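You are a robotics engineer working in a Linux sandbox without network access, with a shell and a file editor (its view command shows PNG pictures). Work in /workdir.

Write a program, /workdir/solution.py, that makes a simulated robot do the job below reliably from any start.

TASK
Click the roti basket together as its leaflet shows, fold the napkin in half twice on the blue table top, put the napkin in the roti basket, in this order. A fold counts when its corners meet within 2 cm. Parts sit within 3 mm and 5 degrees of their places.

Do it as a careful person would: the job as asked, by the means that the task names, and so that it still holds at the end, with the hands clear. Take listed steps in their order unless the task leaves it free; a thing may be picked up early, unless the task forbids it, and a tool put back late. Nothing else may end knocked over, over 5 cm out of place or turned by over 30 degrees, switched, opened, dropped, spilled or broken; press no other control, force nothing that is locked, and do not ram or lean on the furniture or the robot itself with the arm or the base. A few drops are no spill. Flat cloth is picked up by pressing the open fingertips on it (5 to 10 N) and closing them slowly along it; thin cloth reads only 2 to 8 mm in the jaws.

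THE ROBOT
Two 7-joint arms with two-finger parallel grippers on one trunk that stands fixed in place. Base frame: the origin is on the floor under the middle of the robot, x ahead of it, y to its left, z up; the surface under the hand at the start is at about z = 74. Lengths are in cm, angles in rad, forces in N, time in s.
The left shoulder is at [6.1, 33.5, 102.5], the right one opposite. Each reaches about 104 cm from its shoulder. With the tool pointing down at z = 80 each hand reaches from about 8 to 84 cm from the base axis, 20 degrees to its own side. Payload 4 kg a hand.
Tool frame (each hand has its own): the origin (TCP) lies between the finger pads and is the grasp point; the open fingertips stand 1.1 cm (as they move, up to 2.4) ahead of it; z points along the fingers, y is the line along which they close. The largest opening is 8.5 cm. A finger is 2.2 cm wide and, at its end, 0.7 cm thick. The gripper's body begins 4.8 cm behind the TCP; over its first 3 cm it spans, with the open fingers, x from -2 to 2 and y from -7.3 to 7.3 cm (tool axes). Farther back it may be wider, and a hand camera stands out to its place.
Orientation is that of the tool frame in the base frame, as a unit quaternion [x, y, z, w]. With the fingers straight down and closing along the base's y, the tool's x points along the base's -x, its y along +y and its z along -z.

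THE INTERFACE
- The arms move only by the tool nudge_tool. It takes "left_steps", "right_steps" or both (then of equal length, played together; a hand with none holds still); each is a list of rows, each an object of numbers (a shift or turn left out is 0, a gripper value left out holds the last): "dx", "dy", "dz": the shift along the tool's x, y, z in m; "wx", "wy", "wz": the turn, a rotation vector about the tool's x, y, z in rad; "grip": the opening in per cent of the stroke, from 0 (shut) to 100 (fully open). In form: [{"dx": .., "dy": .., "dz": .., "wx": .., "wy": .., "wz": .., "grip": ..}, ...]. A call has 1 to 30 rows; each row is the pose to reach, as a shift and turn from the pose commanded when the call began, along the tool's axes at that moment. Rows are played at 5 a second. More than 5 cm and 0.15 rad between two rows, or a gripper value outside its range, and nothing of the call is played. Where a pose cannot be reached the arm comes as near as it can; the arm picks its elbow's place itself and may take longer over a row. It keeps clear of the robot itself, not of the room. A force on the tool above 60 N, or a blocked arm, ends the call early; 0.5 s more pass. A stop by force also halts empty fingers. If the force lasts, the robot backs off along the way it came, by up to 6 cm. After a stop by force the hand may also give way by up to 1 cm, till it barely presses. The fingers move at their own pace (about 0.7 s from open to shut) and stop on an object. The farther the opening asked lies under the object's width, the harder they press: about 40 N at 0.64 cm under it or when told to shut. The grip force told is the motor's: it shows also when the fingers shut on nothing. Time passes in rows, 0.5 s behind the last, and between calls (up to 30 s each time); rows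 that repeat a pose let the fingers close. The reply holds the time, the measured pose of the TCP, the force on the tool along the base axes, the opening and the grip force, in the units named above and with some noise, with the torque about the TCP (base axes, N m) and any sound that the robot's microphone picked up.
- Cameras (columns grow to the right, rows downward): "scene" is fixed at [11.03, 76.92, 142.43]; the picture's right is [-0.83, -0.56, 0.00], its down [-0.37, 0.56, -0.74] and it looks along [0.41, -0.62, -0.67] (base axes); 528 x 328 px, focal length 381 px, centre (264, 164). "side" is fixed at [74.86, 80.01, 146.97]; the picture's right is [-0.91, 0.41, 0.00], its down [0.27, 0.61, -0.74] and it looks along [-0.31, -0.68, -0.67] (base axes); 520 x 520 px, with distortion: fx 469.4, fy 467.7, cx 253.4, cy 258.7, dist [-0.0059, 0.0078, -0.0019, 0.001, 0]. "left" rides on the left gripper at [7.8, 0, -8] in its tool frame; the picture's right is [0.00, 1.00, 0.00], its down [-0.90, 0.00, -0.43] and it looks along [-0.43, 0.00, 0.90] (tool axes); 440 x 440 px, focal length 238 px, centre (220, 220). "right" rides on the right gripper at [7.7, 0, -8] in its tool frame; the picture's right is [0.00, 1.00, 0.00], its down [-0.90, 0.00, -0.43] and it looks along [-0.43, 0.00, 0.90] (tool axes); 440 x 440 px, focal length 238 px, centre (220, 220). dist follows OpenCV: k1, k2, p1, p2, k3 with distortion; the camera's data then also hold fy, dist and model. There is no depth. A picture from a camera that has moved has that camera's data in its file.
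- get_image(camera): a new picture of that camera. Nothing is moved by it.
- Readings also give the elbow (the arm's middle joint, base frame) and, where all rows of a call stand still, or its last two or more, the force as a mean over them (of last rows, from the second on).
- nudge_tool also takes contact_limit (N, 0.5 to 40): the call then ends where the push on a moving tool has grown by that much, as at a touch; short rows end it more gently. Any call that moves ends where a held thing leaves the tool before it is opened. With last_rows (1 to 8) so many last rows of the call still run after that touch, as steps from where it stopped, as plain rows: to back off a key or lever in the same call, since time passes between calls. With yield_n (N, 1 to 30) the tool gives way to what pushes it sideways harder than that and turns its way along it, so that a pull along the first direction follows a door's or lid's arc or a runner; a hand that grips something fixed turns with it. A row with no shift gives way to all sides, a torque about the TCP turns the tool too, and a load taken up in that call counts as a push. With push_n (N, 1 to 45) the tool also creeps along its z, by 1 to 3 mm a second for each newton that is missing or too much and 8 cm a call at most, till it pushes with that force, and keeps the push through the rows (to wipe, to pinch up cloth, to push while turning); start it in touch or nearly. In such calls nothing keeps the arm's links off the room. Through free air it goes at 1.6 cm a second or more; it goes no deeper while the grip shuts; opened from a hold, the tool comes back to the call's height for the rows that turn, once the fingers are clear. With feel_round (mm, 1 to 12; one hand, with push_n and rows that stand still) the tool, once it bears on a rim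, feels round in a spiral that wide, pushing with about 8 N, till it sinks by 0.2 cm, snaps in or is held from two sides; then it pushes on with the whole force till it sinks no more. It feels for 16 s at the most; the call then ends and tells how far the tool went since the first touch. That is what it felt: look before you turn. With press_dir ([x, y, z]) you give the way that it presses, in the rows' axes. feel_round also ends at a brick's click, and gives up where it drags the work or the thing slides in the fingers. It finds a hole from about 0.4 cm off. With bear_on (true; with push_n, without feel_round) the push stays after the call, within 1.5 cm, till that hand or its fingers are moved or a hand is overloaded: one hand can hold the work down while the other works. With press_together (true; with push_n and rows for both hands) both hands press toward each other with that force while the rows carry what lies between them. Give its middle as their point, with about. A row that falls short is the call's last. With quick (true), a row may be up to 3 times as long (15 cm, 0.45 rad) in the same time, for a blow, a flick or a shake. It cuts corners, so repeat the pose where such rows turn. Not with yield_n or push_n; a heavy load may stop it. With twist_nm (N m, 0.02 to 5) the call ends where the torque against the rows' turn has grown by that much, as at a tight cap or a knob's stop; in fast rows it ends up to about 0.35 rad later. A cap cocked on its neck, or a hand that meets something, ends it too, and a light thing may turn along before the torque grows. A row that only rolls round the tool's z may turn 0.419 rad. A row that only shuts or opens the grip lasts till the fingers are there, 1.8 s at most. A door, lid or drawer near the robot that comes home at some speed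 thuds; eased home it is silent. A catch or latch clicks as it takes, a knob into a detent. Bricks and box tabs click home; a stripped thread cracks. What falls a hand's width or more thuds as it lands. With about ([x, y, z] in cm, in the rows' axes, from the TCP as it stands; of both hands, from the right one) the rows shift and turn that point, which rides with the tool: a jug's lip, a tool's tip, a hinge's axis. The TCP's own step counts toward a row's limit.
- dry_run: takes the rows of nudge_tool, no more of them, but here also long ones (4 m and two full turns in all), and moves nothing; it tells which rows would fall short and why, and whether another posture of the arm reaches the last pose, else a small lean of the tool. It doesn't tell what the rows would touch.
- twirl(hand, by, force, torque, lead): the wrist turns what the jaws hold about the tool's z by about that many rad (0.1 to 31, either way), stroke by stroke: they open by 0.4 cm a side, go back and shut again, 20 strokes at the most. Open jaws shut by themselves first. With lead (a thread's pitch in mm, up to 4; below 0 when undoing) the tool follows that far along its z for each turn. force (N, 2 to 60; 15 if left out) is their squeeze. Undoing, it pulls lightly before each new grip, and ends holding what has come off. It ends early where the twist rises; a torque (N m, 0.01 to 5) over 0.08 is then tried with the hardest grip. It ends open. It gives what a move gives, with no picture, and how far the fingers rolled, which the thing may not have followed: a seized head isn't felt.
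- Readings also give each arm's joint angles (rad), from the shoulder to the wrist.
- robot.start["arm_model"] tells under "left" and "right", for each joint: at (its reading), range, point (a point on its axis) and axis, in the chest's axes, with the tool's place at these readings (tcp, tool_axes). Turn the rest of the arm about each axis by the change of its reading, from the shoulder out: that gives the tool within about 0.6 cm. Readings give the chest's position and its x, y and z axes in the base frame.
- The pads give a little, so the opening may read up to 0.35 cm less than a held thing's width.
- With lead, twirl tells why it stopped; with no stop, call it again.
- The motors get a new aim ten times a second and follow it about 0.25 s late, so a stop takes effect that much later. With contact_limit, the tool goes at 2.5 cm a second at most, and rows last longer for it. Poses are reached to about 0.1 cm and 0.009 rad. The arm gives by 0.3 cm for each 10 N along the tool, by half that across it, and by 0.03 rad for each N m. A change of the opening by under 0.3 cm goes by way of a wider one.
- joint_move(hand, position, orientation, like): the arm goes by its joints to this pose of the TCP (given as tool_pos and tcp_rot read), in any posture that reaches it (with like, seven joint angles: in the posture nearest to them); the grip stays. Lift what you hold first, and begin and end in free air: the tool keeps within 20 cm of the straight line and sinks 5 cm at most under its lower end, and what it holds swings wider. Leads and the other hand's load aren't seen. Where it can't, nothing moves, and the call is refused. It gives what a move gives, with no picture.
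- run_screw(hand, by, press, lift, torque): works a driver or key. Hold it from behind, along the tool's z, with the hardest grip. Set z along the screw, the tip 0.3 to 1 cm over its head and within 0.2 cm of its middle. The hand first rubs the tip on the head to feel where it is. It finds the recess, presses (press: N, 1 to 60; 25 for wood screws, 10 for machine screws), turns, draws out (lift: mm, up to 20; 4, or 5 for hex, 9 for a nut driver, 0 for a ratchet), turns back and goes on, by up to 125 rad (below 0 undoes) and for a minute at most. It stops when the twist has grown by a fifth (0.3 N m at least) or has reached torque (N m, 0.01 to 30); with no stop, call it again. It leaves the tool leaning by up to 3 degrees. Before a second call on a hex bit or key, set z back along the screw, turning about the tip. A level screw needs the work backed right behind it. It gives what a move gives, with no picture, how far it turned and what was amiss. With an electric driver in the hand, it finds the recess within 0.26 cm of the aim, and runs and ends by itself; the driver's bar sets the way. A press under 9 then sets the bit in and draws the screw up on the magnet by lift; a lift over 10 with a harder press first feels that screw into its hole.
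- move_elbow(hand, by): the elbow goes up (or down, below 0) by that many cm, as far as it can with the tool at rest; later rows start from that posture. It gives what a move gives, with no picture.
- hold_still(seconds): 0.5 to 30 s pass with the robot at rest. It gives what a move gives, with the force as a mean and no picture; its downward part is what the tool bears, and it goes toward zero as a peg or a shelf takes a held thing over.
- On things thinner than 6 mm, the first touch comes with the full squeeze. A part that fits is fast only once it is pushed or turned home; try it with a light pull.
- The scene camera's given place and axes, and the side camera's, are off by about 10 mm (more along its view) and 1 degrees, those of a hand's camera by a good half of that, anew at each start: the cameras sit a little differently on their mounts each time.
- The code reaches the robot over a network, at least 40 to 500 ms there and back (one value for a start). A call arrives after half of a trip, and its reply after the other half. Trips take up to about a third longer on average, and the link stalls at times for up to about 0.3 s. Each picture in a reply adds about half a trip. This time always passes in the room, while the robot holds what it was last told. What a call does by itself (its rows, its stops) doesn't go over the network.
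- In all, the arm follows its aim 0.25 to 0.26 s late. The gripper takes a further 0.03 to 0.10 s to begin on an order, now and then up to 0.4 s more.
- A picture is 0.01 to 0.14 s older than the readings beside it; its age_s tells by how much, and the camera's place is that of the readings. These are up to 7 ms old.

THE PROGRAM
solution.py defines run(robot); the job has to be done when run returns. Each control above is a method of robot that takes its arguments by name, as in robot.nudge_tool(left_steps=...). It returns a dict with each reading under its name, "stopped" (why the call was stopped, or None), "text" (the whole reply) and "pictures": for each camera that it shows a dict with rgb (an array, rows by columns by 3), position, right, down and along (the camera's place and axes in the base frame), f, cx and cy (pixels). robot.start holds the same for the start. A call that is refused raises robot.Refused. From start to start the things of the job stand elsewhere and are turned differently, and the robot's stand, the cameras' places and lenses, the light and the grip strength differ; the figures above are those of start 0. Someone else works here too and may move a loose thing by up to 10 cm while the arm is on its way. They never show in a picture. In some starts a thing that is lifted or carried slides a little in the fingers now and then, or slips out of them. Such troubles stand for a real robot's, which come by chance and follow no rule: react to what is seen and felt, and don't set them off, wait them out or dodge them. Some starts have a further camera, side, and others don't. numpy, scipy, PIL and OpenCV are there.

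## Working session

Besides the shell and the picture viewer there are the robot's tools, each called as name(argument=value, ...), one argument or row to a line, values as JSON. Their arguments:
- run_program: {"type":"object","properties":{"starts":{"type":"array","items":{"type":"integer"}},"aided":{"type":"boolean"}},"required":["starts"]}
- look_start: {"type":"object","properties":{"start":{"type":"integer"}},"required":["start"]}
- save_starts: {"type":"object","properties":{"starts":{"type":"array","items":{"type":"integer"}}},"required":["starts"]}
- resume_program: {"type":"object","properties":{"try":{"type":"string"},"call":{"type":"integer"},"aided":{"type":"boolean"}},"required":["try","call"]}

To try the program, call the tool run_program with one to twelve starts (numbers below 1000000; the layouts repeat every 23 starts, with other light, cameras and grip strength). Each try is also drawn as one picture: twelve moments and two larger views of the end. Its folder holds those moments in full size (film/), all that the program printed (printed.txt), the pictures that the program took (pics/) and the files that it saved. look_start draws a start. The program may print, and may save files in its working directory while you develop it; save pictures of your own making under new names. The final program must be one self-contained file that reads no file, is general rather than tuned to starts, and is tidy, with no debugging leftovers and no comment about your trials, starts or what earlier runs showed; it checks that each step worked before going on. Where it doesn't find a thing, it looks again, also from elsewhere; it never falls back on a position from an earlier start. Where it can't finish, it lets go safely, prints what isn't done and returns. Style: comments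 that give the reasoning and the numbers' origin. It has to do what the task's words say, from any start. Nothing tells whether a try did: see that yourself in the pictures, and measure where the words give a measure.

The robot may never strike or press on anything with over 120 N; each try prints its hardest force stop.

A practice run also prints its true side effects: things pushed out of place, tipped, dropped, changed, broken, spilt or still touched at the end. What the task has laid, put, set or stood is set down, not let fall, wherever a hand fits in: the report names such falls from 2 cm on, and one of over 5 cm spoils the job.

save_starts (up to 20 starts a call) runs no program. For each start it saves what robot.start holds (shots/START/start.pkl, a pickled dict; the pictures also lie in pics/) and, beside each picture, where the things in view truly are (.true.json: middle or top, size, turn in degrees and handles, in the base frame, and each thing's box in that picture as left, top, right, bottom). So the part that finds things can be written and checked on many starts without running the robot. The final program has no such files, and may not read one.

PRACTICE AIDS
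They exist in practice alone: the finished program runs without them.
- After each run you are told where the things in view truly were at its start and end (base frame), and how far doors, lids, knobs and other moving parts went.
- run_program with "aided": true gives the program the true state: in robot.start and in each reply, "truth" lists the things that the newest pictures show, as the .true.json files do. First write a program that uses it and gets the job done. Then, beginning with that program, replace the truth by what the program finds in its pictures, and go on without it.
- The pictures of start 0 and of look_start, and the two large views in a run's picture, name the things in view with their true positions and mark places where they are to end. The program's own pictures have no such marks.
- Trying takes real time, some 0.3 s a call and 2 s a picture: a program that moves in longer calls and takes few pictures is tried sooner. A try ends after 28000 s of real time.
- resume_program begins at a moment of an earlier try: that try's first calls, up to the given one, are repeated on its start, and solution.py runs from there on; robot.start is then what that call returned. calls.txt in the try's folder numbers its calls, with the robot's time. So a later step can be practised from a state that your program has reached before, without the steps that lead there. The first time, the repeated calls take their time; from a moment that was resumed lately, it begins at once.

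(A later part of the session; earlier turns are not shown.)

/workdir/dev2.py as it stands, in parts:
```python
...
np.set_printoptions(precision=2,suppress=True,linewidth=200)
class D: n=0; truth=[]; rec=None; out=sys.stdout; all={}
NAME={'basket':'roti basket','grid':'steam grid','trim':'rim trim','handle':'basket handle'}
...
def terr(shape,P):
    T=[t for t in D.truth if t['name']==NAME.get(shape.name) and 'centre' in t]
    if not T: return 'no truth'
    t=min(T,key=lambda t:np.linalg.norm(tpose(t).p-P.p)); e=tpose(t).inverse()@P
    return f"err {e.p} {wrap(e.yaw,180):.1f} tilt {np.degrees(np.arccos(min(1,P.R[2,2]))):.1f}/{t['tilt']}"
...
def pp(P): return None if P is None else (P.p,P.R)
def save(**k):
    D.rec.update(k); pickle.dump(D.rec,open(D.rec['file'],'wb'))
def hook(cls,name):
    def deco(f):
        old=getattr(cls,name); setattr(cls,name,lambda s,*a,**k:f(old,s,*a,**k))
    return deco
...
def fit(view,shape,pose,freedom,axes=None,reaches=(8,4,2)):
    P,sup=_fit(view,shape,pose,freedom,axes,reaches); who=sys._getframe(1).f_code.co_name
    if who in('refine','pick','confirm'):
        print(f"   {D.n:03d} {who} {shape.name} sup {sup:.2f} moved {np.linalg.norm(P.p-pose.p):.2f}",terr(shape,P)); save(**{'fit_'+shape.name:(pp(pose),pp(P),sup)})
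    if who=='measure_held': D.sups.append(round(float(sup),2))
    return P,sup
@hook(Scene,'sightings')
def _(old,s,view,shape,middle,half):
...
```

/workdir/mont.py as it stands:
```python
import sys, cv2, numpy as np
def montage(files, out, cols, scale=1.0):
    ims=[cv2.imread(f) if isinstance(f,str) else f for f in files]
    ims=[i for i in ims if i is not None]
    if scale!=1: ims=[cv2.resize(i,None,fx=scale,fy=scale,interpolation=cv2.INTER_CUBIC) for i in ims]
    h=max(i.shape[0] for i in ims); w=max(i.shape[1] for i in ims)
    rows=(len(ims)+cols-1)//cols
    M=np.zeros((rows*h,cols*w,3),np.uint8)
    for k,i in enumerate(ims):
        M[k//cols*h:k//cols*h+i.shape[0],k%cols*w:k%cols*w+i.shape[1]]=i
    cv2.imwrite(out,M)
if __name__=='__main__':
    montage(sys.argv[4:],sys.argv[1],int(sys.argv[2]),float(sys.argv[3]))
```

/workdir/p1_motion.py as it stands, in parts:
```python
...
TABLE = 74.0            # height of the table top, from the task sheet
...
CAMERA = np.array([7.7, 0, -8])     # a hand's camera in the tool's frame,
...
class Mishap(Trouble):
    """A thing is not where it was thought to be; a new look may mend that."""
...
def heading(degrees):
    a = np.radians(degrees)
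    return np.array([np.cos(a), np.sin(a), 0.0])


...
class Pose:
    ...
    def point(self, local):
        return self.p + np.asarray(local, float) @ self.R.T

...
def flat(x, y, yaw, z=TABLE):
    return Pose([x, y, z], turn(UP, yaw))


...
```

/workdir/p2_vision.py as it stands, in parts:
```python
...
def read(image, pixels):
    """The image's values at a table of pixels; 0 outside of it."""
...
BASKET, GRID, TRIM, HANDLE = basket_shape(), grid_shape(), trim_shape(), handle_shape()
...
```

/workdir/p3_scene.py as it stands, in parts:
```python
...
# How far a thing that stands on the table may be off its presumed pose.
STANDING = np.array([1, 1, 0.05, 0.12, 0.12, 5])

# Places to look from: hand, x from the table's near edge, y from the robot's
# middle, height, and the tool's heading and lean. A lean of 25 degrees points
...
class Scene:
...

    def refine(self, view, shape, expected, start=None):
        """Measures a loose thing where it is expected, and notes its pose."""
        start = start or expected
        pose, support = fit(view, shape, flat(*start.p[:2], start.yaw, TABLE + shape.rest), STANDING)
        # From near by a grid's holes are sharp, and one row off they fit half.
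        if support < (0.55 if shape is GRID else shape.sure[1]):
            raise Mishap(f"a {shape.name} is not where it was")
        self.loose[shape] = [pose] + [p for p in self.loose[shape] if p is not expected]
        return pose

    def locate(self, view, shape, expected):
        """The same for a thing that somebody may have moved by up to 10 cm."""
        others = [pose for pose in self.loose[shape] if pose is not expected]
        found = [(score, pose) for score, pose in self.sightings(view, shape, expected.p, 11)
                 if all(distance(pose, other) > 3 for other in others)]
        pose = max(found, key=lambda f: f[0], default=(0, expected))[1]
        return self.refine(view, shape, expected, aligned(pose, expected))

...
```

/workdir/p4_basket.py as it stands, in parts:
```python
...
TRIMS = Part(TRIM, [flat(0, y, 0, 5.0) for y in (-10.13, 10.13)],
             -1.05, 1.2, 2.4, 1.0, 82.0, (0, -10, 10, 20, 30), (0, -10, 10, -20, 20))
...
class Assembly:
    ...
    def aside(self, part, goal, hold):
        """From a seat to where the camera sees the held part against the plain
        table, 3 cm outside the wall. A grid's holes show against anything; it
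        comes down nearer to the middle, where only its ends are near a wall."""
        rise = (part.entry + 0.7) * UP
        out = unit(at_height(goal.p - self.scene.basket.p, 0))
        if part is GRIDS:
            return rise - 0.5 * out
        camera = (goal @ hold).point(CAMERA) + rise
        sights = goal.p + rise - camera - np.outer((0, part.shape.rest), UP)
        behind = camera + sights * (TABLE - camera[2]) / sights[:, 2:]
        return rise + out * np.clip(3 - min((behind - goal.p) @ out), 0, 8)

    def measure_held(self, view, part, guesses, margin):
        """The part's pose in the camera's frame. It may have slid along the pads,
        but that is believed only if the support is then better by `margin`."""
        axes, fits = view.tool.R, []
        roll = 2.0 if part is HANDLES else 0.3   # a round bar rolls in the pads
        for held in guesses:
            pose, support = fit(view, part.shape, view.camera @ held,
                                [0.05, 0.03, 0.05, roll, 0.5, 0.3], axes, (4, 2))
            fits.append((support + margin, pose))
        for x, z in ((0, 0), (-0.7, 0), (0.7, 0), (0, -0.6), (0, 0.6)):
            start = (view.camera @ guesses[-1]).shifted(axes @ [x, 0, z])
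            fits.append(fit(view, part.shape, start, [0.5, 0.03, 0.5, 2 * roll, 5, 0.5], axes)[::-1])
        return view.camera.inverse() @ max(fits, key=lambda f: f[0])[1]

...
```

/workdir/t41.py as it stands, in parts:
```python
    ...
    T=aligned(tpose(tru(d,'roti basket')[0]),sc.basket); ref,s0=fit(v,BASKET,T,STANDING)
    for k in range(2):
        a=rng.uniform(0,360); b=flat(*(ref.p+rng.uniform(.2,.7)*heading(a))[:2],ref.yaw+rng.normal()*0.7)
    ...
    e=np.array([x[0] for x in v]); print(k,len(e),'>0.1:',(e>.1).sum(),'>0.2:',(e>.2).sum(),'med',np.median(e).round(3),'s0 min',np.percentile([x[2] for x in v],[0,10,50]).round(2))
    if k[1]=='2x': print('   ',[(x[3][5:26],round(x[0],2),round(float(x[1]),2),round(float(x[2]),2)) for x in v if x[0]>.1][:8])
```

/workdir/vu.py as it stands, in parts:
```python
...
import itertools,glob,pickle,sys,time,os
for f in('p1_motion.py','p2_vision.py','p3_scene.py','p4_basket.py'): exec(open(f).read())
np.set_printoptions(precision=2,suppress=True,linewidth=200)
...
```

View /workdir/v.png

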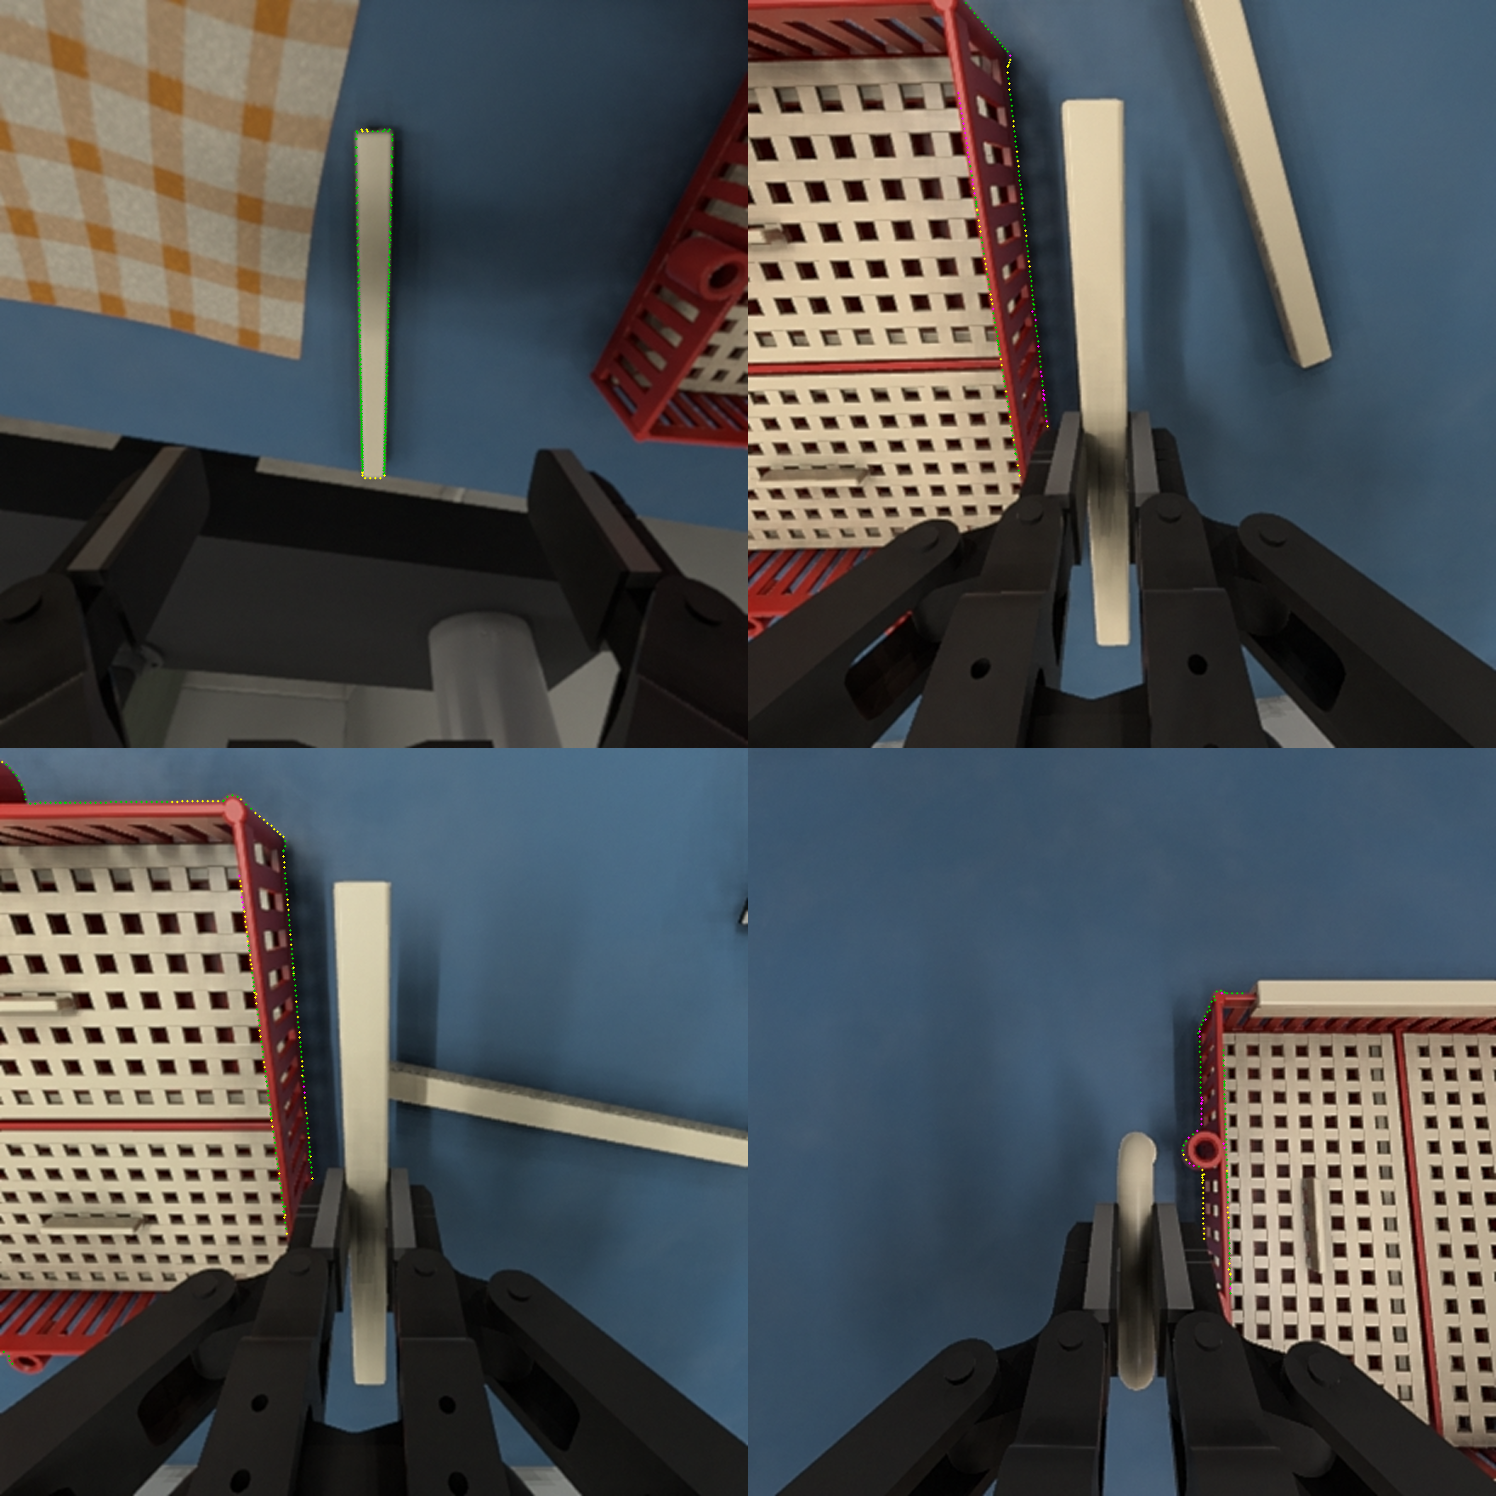

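```bash
cd /workdir && grep -h '^FINAL' runs/047_start*/log.txt runs/038_start*/log.txt | awk '{print $2}' | sort | uniq -c; python - <<'E'
import glob,re,numpy as np
R={}
for f in glob.glob('/workdir/runs/047_start*/log.txt')+glob.glob('/workdir/runs/038_start*/log.txt'):
    for l in open(f):
        if l.startswith('FINAL'):
            m=re.match(r'FINAL (\w+) \[(.*)\] (\S+) (\S+)',l); e=np.array(m[2].split(),float)
            if np.linalg.norm(e)<1: R.setdefault(m[1],[]).append(np.r_[e,float(m[3]),float(m[4])])
for k,v in R.items():
    v=np.array(v); print(k,len(v),'absmax',abs(v).max(0).round(2),'norm',np.sort(np.linalg.norm(v[:,:3],axis=1))[-8:].round(2))
E
sed -i "s/for name,re in.*/for name,re in(('m8',(8,4,2)),('m16',(16,8,4,2))):/; /if re: P,s/,/P,s=fit(v,BASKET,b,STANDING,reaches=(20/c\\            P,s=max((fit(v,BASKET,b.shifted(b.R@[x,y,0]),STANDING,reaches=re) for x,y in((0,0),(.45,0),(-.45,0),(0,.45),(0,-.45))),key=lambda f:f[1])" t41.py; sed -i "s/range(2)/range(1)/; s/if k\[1\]=='2x'/if 1/" t41.py; time python t41.py
```

```text
     48 grid
     48 handle
     48 trim
grid 48 absmax [0.32 0.22 0.   1.   0.  ] norm [0.22 0.22 0.22 0.23 0.24 0.29 0.3  0.32]
trim 45 absmax [0.44 0.07 0.1  1.   0.  ] norm [0.09 0.14 0.14 0.14 0.14 0.15 0.17 0.45]
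handle 47 absmax [0.14 0.09 0.   1.   0.  ] norm [0.09 0.09 0.11 0.11 0.11 0.13 0.13 0.15]
('grid', 'm16') 51 >0.1: 1 >0.2: 0 med 0.005 s0 min [0.33 0.62 0.82]
    [('047_start22/031_inser', np.float64(0.12), 0.72, 0.36)]
('grid', 'm8') 51 >0.1: 3 >0.2: 0 med 0.006 s0 min [0.33 0.62 0.82]
    [('047_start11/030_inser', np.float64(0.13), 0.69, 0.75), ('047_start14/029_inser', np.float64(0.16), 0.63, 0.63), ('047_start22/033_inser', np.float64(0.15), 0.62, 0.61)]
('handle', 'm16') 47 >0.1: 1 >0.2: 1 med 0.021 s0 min [0.5  0.66 0.84]
    [('047_start12/067_inser', np.float64(0.31), 0.33, 0.5)]
('handle', 'm8') 47 >0.1: 1 >0.2: 0 med 0.021 s0 min [0.5  0.66 0.84]
    [('047_start12/067_inser', np.float64(0.11), 0.63, 0.5)]
('trim', 'm16') 71 >0.1: 12 >0.2: 9 med 0.009 s0 min [0.35 0.5  0.69]
    [('038_start15/039_inser', np.float64(0.51), 0.59, 0.66), ('038_start15/045_inser', np.float64(0.72), 0.58, 0.73), ('038_start15/051_inser', np.float64(0.63), 0.6, 0.83), ('038_start22/039_inser', np.float64(0.61), 0.62, 0.77), ('047_start12/052_inser', np.float64(0.45), 0.63, 0.56), ('047_start14/043_inser', np.float64(0.54), 0.56, 0.64), ('047_start20/042_inser', np.float64(0.46), 0.49, 0.35), ('047_start20/046_inser', np.float64(1.18), 0.5, 0.42)]
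('trim', 'm8') 71 >0.1: 9 >0.2: 5 med 0.011 s0 min [0.35 0.5  0.69]
    [('038_start15/042_inser', np.float64(0.53), 0.58, 0.51), ('038_start15/051_inser', np.float64(0.69), 0.64, 0.83), ('047_start12/052_inser', np.float64(0.11), 0.61, 0.56), ('047_start14/043_inser', np.float64(0.48), 0.57, 0.64), ('047_start20/042_inser', np.float64(0.26), 0.51, 0.35), ('047_start20/046_inser', np.float64(0.16), 0.57, 0.42), ('047_start3/041_insert', np.float64(0.51), 0.48, 0.77), ('047_start8/040_insert', np.float64(0.14), 0.8, 0.7)]
real	2m1.662s
user	1m56.099s
sys	0m0.475s
```

```bash
cd /workdir && python - <<'E'
import re
s=open('p3_scene.py').read()
old=s[s.index('    def refine('):s.index('    def locate(')]
new='''    def refine(self, view, shape, expected, start=None):
        """Measures a loose thing where it is expected, and notes its pose. From
        near by, a few mm put its edges out of a fit's reach; so there are five."""
        start = start or expected
        start = flat(*start.p[:2], start.yaw, TABLE + shape.rest)
        pose, support = max((fit(view, shape, start @ flat(x, y, 0, 0), STANDING)
                             for x, y in 0.45 * np.array(CROSS)), key=lambda f: f[1])
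        # A grid that is one row of holes off fits half, and so does a trim
        # that is shifted along itself.
        if support < (0.55 if shape in (GRID, TRIM) else shape.sure[1]):
            raise Mishap(f"a {shape.name} is not where it was")
        self.loose[shape] = [pose] + [p for p in self.loose[shape] if p is not expected]
        return pose

'''
s=s.replace(old,new).replace('''STANDING = np.array([1, 1, 0.05, 0.12, 0.12, 5])
''','''STANDING = np.array([1, 1, 0.05, 0.12, 0.12, 5])
CROSS = [(0, 0), (-1, 0), (1, 0), (0, -1), (0, 1)]
''')
open('p3_scene.py','w').write(s)
s=open('p4_basket.py').read()
s=s.replace('''        camera = (goal @ hold).point(CAMERA) + rise
''','''        if part is TRIMS:
            # This brings the next wall into view, which tells the place along the trim.
            rise += 3 * heading((goal @ hold).yaw)
        camera = (goal @ hold).point(CAMERA) + rise
''').replace('''        for x, z in ((0, 0), (-0.7, 0), (0.7, 0), (0, -0.6), (0, 0.6)):
''','''        for x, z in np.multiply(CROSS, (0.7, 0.6)):
''')
open('p4_basket.py','w').write(s)
s=open('dev2.py').read()
s=s.replace('''    if who in('refine','pick','confirm'):''','''    if who in('pick','confirm'):''').replace('''@hook(Scene,'sightings')''','''@hook(Scene,'refine')
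def _(old,s,view,shape,expected,start=None):
    D.fits=[]
    try: return old(s,view,shape,expected,start)
    finally:
        P,sup=max(D.fits,key=lambda f:f[1]); print(f"   {D.n:03d} refine {shape.name} sup {sup:.2f}/{D.fits[0][1]:.2f} moved {np.linalg.norm(P.p-expected.p):.2f}",terr(shape,P)); save(**{'fit_'+shape.name:(pp(start or expected),pp(P),sup)})
@hook(Scene,'sightings')''').replace("    if who=='measure_held'","    D.fits.append((P,sup))\n    if who=='measure_held'").replace("class D: n=0;","class D: n=0; fits=[];")
open('dev2.py','w').write(s)
E
./S 047; cat trm.py
```

```text
# 3 VAR H: 16.5, skew: 28, roll: 0 top 75.6 d [26.51 26.9 ] op [0.16, 0.16]
ST flat max 1.1 t [0.2 1.1 0.6] r [-0.2 0. -0.7] top 76.1
TR 18 max 1.1 t [0.3 1.1 0.5] r [-0.5 -0.1 -0.8] az 117 L 13.9
TR 6 max 2.5 t [1.5 1.2 0.4] r [0.5 0.6 0.3] az 102 L 17.4
TR 0 max 2.4 t [2.1 1.6 0.5] r [-1.1 -0.5 -0.5] az 121 L 12.8
TR -4 max 2.4 t [2. 1.5 0.5] r [-1.2 -0.5 -0.5] az 118 L 13.0
TR -8 max 2.4 t [2.1 1.4 0.5] r [-1. -0.5 -0.6] az 114 L 15.3
ST end max 2.6 t [2.5 1.5 0.5] r [-0.7 -0.3 -0.5] top 79.0
# 6 VAR H: 14.5, skew: 28, roll: 0 top 75.6 d [26.6  26.8 ] op [0.2, 0.16]
ST flat max 1.0 t [-0.6 0. 0.4] r [-0.7 -0.3 -0.8] top 76.4
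TR 18 max 1.1 t [-0.6 -0. 0.5] r [-0.6 -0.4 -0.8] az 116 L 14.4
TR 6 max 1.3 t [-0.2 0.4 0.5] r [-1. -0.5 -0.4] az 104 L 17.1
TR 0 max 0.7 t [-0.2 0.4 0.4] r [-0.5 -0.3 -0.2] az 113 L 13.3
TR -4 max 1.1 t [0. 0.5 0.5] r [-1.1 -0.7 -0.4] az 113 L 15.7
TR -8 max 1.2 t [0.2 0.7 0.6] r [-1.1 -0.8 -0.5] az 116 L 16.4
ST end max 1.2 t [0.2 0.7 0.6] r [-1.2 -0.7 -0.5] top 78.4
# 7 VAR H: 16.5, skew: 18, roll: 0 top 75.6 d [26.54 27.33] op [0.21, 0.22]
it slipped out of the fingers; looking again
it slipped out of the fingers; looking again
FAIL a trim does not go into its place
ST flat max 1.0 t [-0.1 0.9 0.6] r [-0.6 -0.4 -0.8] top 76.3
TR 18 max 0.9 t [-0.2 0.7 0.6] r [-0.6 -0.4 -0.7] az 115 L 14.1
TR 6 max 1.4 t [-0.2 0.5 0.4] r [-0.1 0.1 0.1] az 107 L 17.4
TR 0 max 1.0 t [0.2 0.8 0.5] r [-0.8 -0.6 -0.5] az 119 L 12.4
TR -4 max 0.9 t [0.1 0.7 0.5] r [-0.8 -0.6 -0.6] az 113 L 12.2
TR -8 max 0.9 t [0.2 0.7 0.4] r [-0.8 -0.6 -0.5] az 109 L 14.8
ST end max 0.9 t [0.3 0.8 0.4] r [-0.8 -0.5 -0.5] top 79.1
# 8 VAR H: 12.5, skew: 18, roll: 20 top 75.6 d [26.64 26.84] op [0.2, 0.21]
FAIL a trim does not go into its place
ST flat max 1.0 t [0. 0.9 0.3] r [-0.3 0.1 -0.7] top 76.2
TR 18 max 1.0 t [0.3 0.9 0.5] r [-0.2 0.3 -0.6] az 151 L 14.4
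TR 6 max 0.9 t [0.2 0.9 0.3] r [-0.3 0.1 -0.5] az 125 L 16.5
TR 0 max 1.2 t [0.7 1.2 0.6] r [-0.3 0.2 -0.4] az 126 L 14.3
TR -4 max 1.3 t [0.6 1.3 0.5] r [-0.3 -0. -0.5] az 118 L 15.6
TR -8 max 1.2 t [0.5 1.2 0.5] r [-0.4 -0.1 -0.6] az 114 L 16.0
ST end max 1.2 t [0.5 1.2 0.5] r [-0.4 -0.1 -0.6] top 78.8
# 9 VAR H: 16.5, skew: 28, roll: 20 top 75.6 d [26.71 26.81] op [0.21, 0.21]
ST flat max 0.8 t [-0.1 0.5 0.5] r [-0.3 -0. -0.7] top 76.3
TR 18 max 0.8 t [0. 0.4 0.6] r [-0.6 -0.1 -0.6] az 150 L 14.3
TR 6 max 1.4 t [-0.2 0.4 0.4] r [-0.1 0.2 0. ] az 130 L 17.2
TR 0 max 0.8 t [0.3 0.8 0.6] r [-0.4 -0. -0.3] az 137 L 14.1
TR -4 max 0.9 t [0.3 0.8 0.7] r [-0.5 -0.2 -0.5] az 131 L 14.6
TR -8 max 0.9 t [0.1 0.7 0.5] r [-0.5 -0.3 -0.6] az 125 L 16.1
ST end max 0.9 t [0.1 0.7 0.6] r [-0.6 -0.4 -0.6] top 78.8
# 11 VAR H: 12.5, skew: 28, roll: 0 top 75.6 d [26.68 26.97] op [0.23, 0.19]
a grid is not where it was; looking again
ST flat max 1.0 t [-0.5 0.2 0.5] r [-0.6 -0.3 -0.7] top 76.4
TR 18 max 0.9 t [-0.5 0. 0.3] r [-0.5 -0.3 -0.8] az 99 L 14.0
TR 6 max 1.9 t [1.3 1.7 0.5] r [-1.3 -0.9 -0.6] az 96 L 16.5
TR 0 max 1.3 t [0.4 0.7 0. ] r [0.4 0.7 0. ] az 111 L 11.1
TR -4 max 1.9 t [1.1 1.4 0.3] r [-0.6 -0.2 -0.1] az 108 L 14.4
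TR -8 max 2.4 t [1.7 1.9 0.6] r [-1.6 -1.2 -0.6] az 109 L 16.6
ST end max 2.4 t [1.8 2. 0.7] r [-1.5 -1.1 -0.7] top 79.1
# 12 VAR H: 12.5, skew: 28, roll: 20 top 75.6 d [26.81 27.32] op [0.21, 0.22]
ST flat max 1.1 t [-0.7 0.3 0.4] r [-0.6 -0.3 -0.8] top 76.6
TR 18 max 1.2 t [0. 0.2 0.5] r [-1.2 -0.3 -0.7] az 140 L 14.9
TR 6 max 1.6 t [0.2 0.4 0.4] r [-1.4 -0.5 -0.5] az 121 L 17.4
TR 0 max 1.2 t [0.2 0.5 0.2] r [-1.2 -0.4 -0.5] az 130 L 15.3
TR -4 max 1.8 t [0.6 1. 0.7] r [-1.6 -0.8 -0.9] az 121 L 16.8
TR -8 max 1.9 t [0.7 1. 0.6] r [-1.7 -1. -0.9] az 118 L 17.3
ST end max 1.8 t [0.8 1. 0.7] r [-1.5 -0.9 -0.9] top 78.8
# 14 VAR H: 12.5, skew: 18, roll: 0 top 75.6 d [26.7  27.  ] op [0.17, 0.15]
ST flat max 1.0 t [-0.1 0.8 0.5] r [-0.1 0.1 -0.7] top 76.1
TR 18 max 0.9 t [0.1 0.7 0.6] r [-0.4 -0. -0.7] az 123 L 14.0
TR 6 max 1.0 t [0.6 1. 0.4] r [-0.5 -0.2 -0.7] az 108 L 16.4
TR 0 max 1.1 t [0.7 1. 0.2] r [ 0.1 0.4 -0.2] az 117 L 12.8
TR -4 max 1.5 t [1.2 1.5 0.6] r [-0.6 -0.2 -0.7] az 111 L 15.7
TR -8 max 1.5 t [1.2 1.5 0.6] r [-0.6 -0.3 -0.8] az 109 L 16.0
ST end max 1.5 t [1.1 1.5 0.7] r [-0.6 -0.1 -0.7] top 78.8
# 15 VAR H: 14.5, skew: 18, roll: 20 top 75.6 d [26.81 27.01] op [0.2, 0.2]
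ST flat max 1.1 t [0. 1. 0.3] r [-0.4 0. -0.8] top 76.2
TR 18 max 1.0 t [0.5 1. 0.6] r [-0.3 0.2 -0.6] az 148 L 14.2
TR 6 max 1.7 t [-0.6 -0. -0.2] r [0.6 0.9 0.3] az 128 L 17.1
TR 0 max 1.2 t [0.7 1.1 0.4] r [-0.4 -0. -0.6] az 128 L 14.9
TR -4 max 1.2 t [0.6 1.2 0.4] r [-0.3 -0.1 -0.6] az 120 L 15.8
TR -8 max 1.2 t [0.5 1.1 0.3] r [-0.3 -0.2 -0.6] az 115 L 16.0
ST end max 1.2 t [0.5 1.1 0.4] r [-0.3 -0.1 -0.5] top 79.0
# 16 VAR H: 14.5, skew: 18, roll: 0 top 75.5 d [26.65 26.65] op [0.21, 0.2]
a trim is not where it was; looking again
ST flat max 1.0 t [-0.5 0.3 0.4] r [-0.7 -0.4 -0.8] top 76.6
TR 18 max 1.1 t [-0.8 -0.1 0.2] r [-0.6 -0.1 -0.8] az 108 L 14.2
TR 6 max 6.7 t [5.3 6.1 0.6] r [-3. -2.6 -0.6] az 74 L 18.3
TR 0 max 7.0 t [5.5 6.4 0.6] r [-1.1 -0.8 -0.1] az 87 L 18.3
TR -4 max 7.0 t [5.1 6.2 0.6] r [1.1 1.4 0.1] az 89 L 13.0
TR -8 max 6.9 t [5.1 6.2 0.6] r [-1.1 -0.3 0. ] az 91 L 16.5
ST end max 6.9 t [4.9 6. 0.6] r [-1.7 -1.2 -0.1] top 79.2
# 20 VAR H: 16.5, skew: 18, roll: 20 top 75.6 d [26.82 26.82] op [0.21, 0.21]
a trim is not where it was; looking again
a trim is not where it was; looking again
a trim is not where it was; looking again
a trim is not where it was; looking again
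ST flat max 1.0 t [-0. 0.9 0.5] r [-0.5 -0.2 -0.8] top 76.3
TR 18 max 1.4 t [0.9 1.4 0.5] r [-0.8 -0.4 -0.7] az 126 L 14.4
TR 6 max 4.2 t [3.1 3.5 0.4] r [ 0.3 0.2 -0.4] az 112 L 18.2
TR 0 max 3.7 t [2.9 3. 0.1] r [-0.5 -0. -0.2] az 115 L 13.0
TR -4 max 3.7 t [3. 3.2 0.1] r [-0.9 -0.4 -0.2] az 111 L 14.7
TR -8 max 4.2 t [3.8 3.9 0.4] r [-1.7 -1.5 -0.6] az 106 L 17.2
ST end max 4.2 t [3.9 4. 0.4] r [-1.5 -1.2 -0.6] top 77.8
# 22 VAR H: 14.5, skew: 28, roll: 20 top 75.6 d [26.61 26.91] op [0.2, 0.2]
ST flat max 1.1 t [-0.5 0.2 0.5] r [-0.6 -0.2 -0.8] top 76.3
TR 18 max 0.9 t [0.5 0.5 0.7] r [-0.7 -0. -0.2] az 153 L 14.0
TR 6 max 2.2 t [0.3 0.9 0.4] r [-0.4 -0. 0.1] az 130 L 16.8
TR 0 max 1.7 t [1.1 1.4 0.7] r [-1.2 -0.5 -0.3] az 139 L 14.3
TR -4 max 1.9 t [0.8 1.4 0.6] r [-1.4 -0.8 -0.4] az 131 L 15.4
TR -8 max 1.9 t [0.8 1.2 0.5] r [-1.5 -0.9 -0.5] az 124 L 15.8
ST end max 1.9 t [0.8 1.3 0.5] r [-1.5 -0.8 -0.5] top 79.6
import cv2,glob,sys
from mont import montage
d=sys.argv[1]; x0,y0,w,h=map(int,sys.argv[2:6]); z=float(sys.argv[6]); f=sorted(glob.glob(f'runs/{d}/0*_tr.png'))[int(sys.argv[7]):]
montage([cv2.resize(cv2.imread(x)[y0:y0+h,x0:x0+w],None,fx=z,fy=z,interpolation=cv2.INTER_CUBIC) for x in f],'v.png',4)
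```

```bash
cd /workdir && cat > t43.py <<'E'
import cv2,glob,sys,numpy as np
from mont import montage
ims=[]
for d in sys.argv[1:]:
    fs=sorted(glob.glob(f'runs/{d}/*_tr.png')); im=cv2.imread(fs[0]).astype(float); b,g,r=cv2.split(im); m=((r-g)/(r+g+1)>.4)&(r>60)
    ys,xs=np.nonzero(m); cx,cy=int(np.median(xs)),int(np.median(ys))
    for f in fs[:4]:
        x=cv2.copyMakeBorder(cv2.imread(f),100,100,100,100,0)[cy+100-85:cy+100+45,cx+100-55:cx+100+75]; ims.append(cv2.resize(x,None,fx=3.4,fy=3.4,interpolation=cv2.INTER_CUBIC))
montage(ims,'v.png',4)
E
python t43.py 047_start16 047_start20 047_start3 047_start9
```

```text
(no output)
```

View /workdir/v.png

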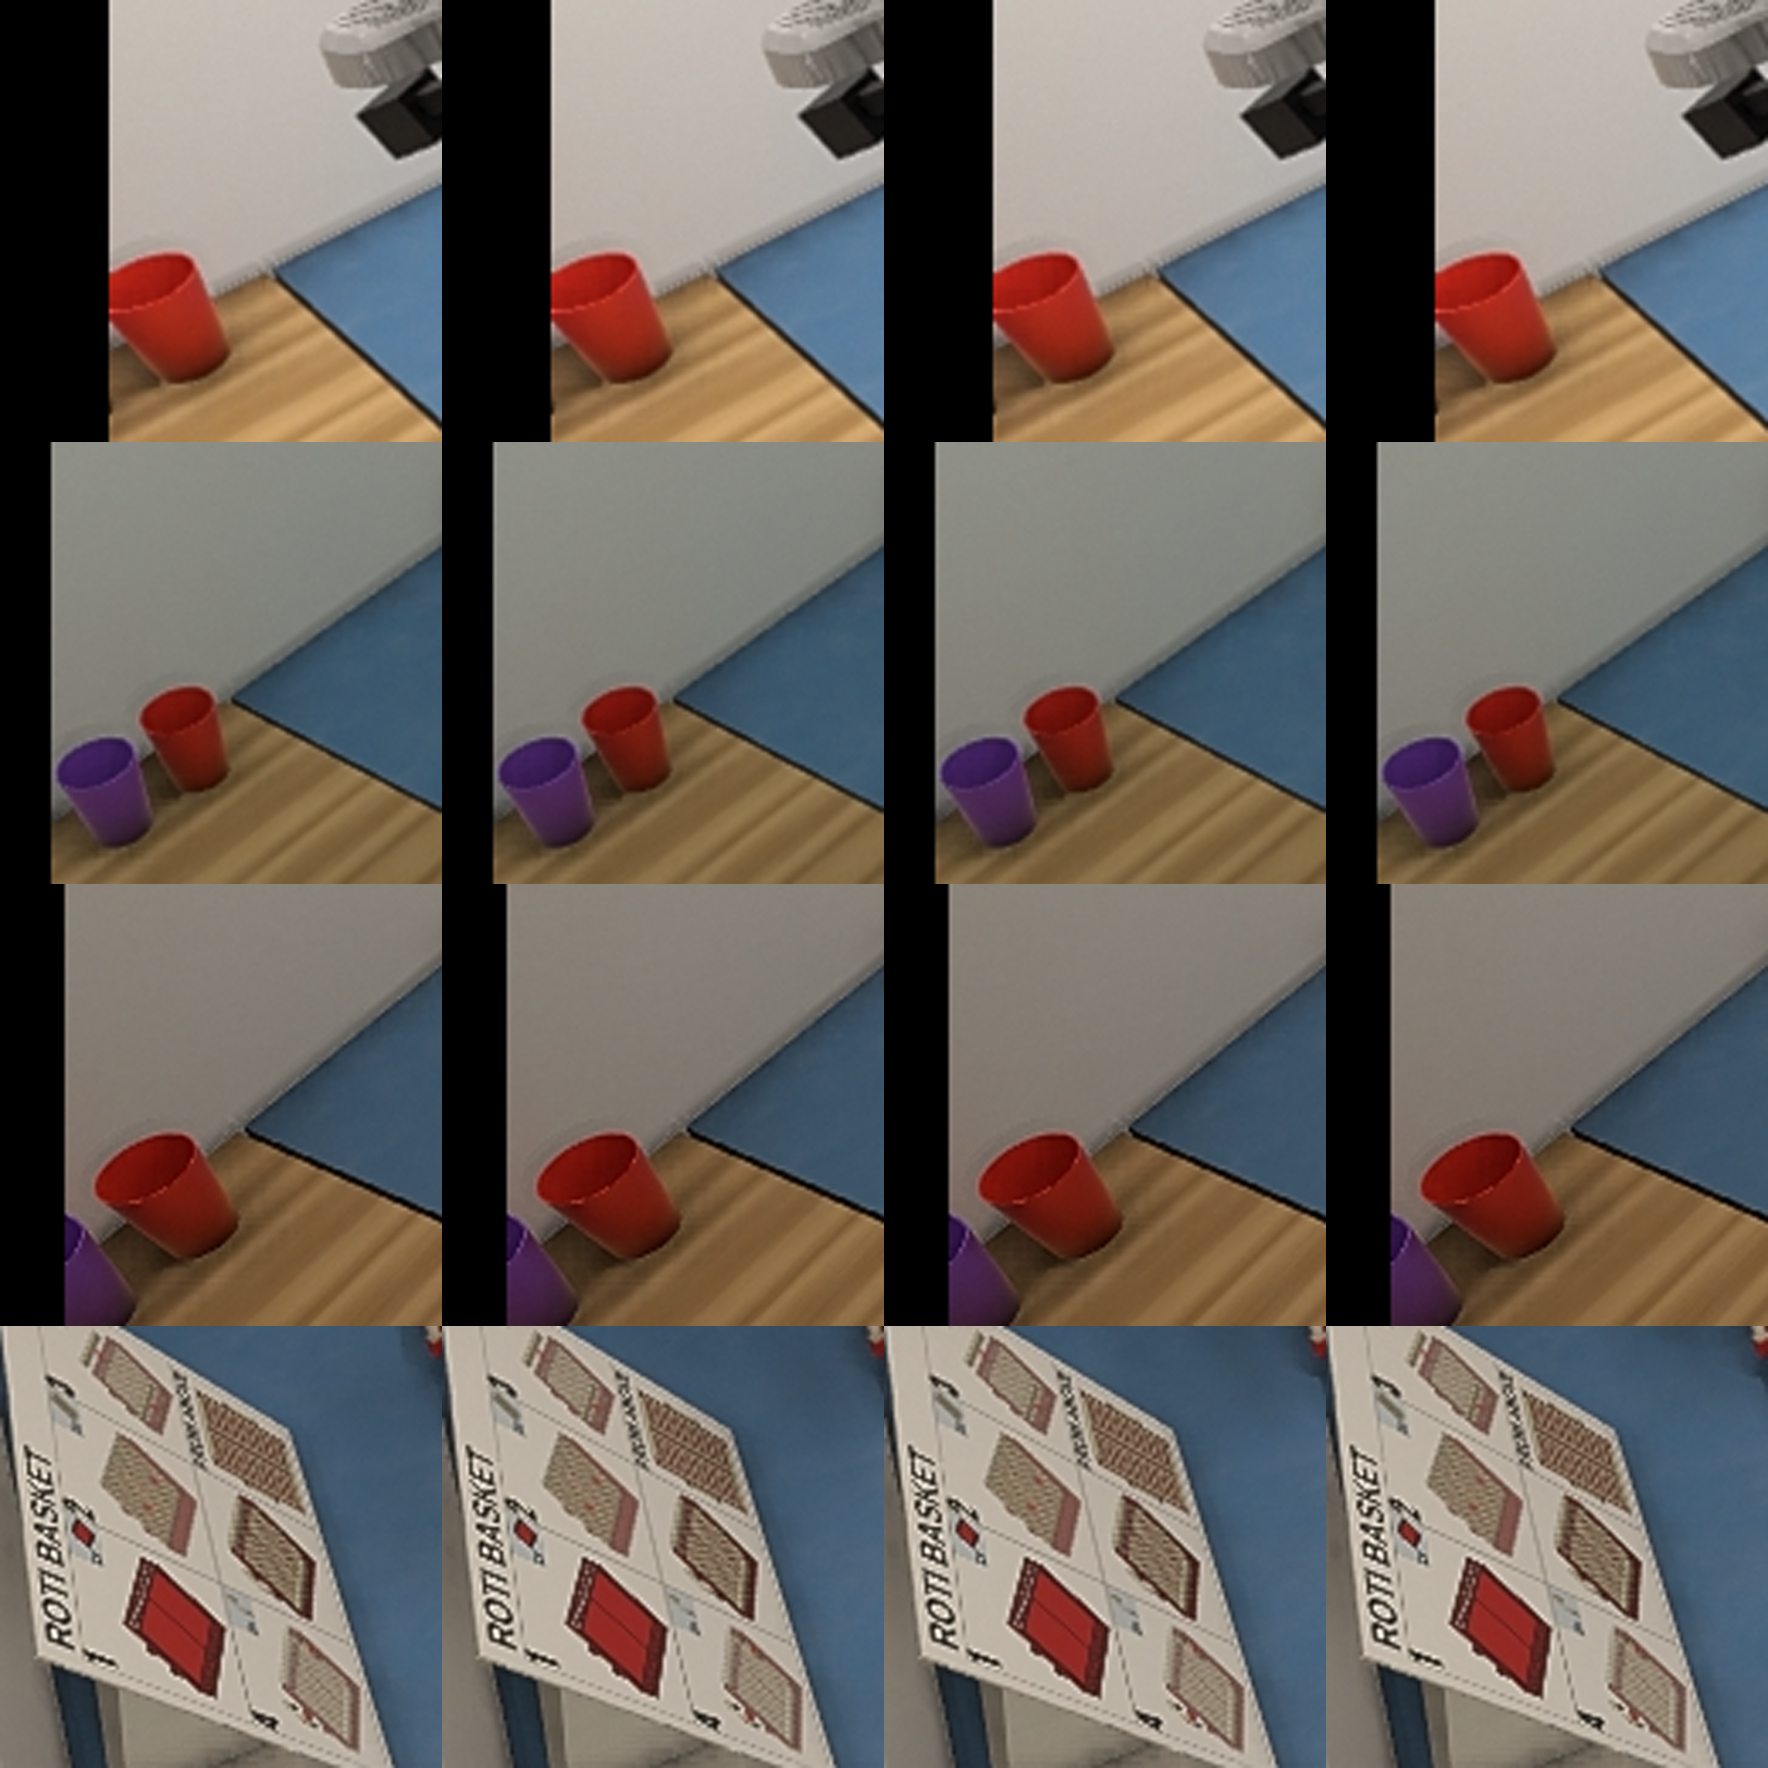

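```bash
cd /workdir && cat > t43.py <<'E'
import cv2,glob,sys,numpy as np
from mont import montage
ims=[]
for d in sys.argv[1:]:
    fs=sorted(glob.glob(f'runs/{d}/*_tr.png'))
    def tan(f):
        b,g,r=cv2.split(cv2.imread(f).astype(float)); return ((r-b)/(r+b+1)>.25)&((r-g)/(r+g+1)<.25)&(r>70)
    m=cv2.GaussianBlur((tan(fs[1])&~tan(fs[-1])&(abs(cv2.imread(fs[1]).astype(int)-cv2.imread(fs[-1])).sum(2)>60)).astype(np.float32),(0,0),10)
    cy,cx=np.unravel_index(m.argmax(),m.shape)
    for f in fs[:4]:
        x=cv2.copyMakeBorder(cv2.imread(f),100,100,100,100,0)[cy+100-65:cy+100+55,cx+100-65:cx+100+55]; ims.append(cv2.resize(x,None,fx=3.5,fy=3.5,interpolation=cv2.INTER_CUBIC))
montage(ims,'v.png',4)
E
python t43.py 047_start16 047_start20 047_start3 047_start9
```

```text
(no output)
```

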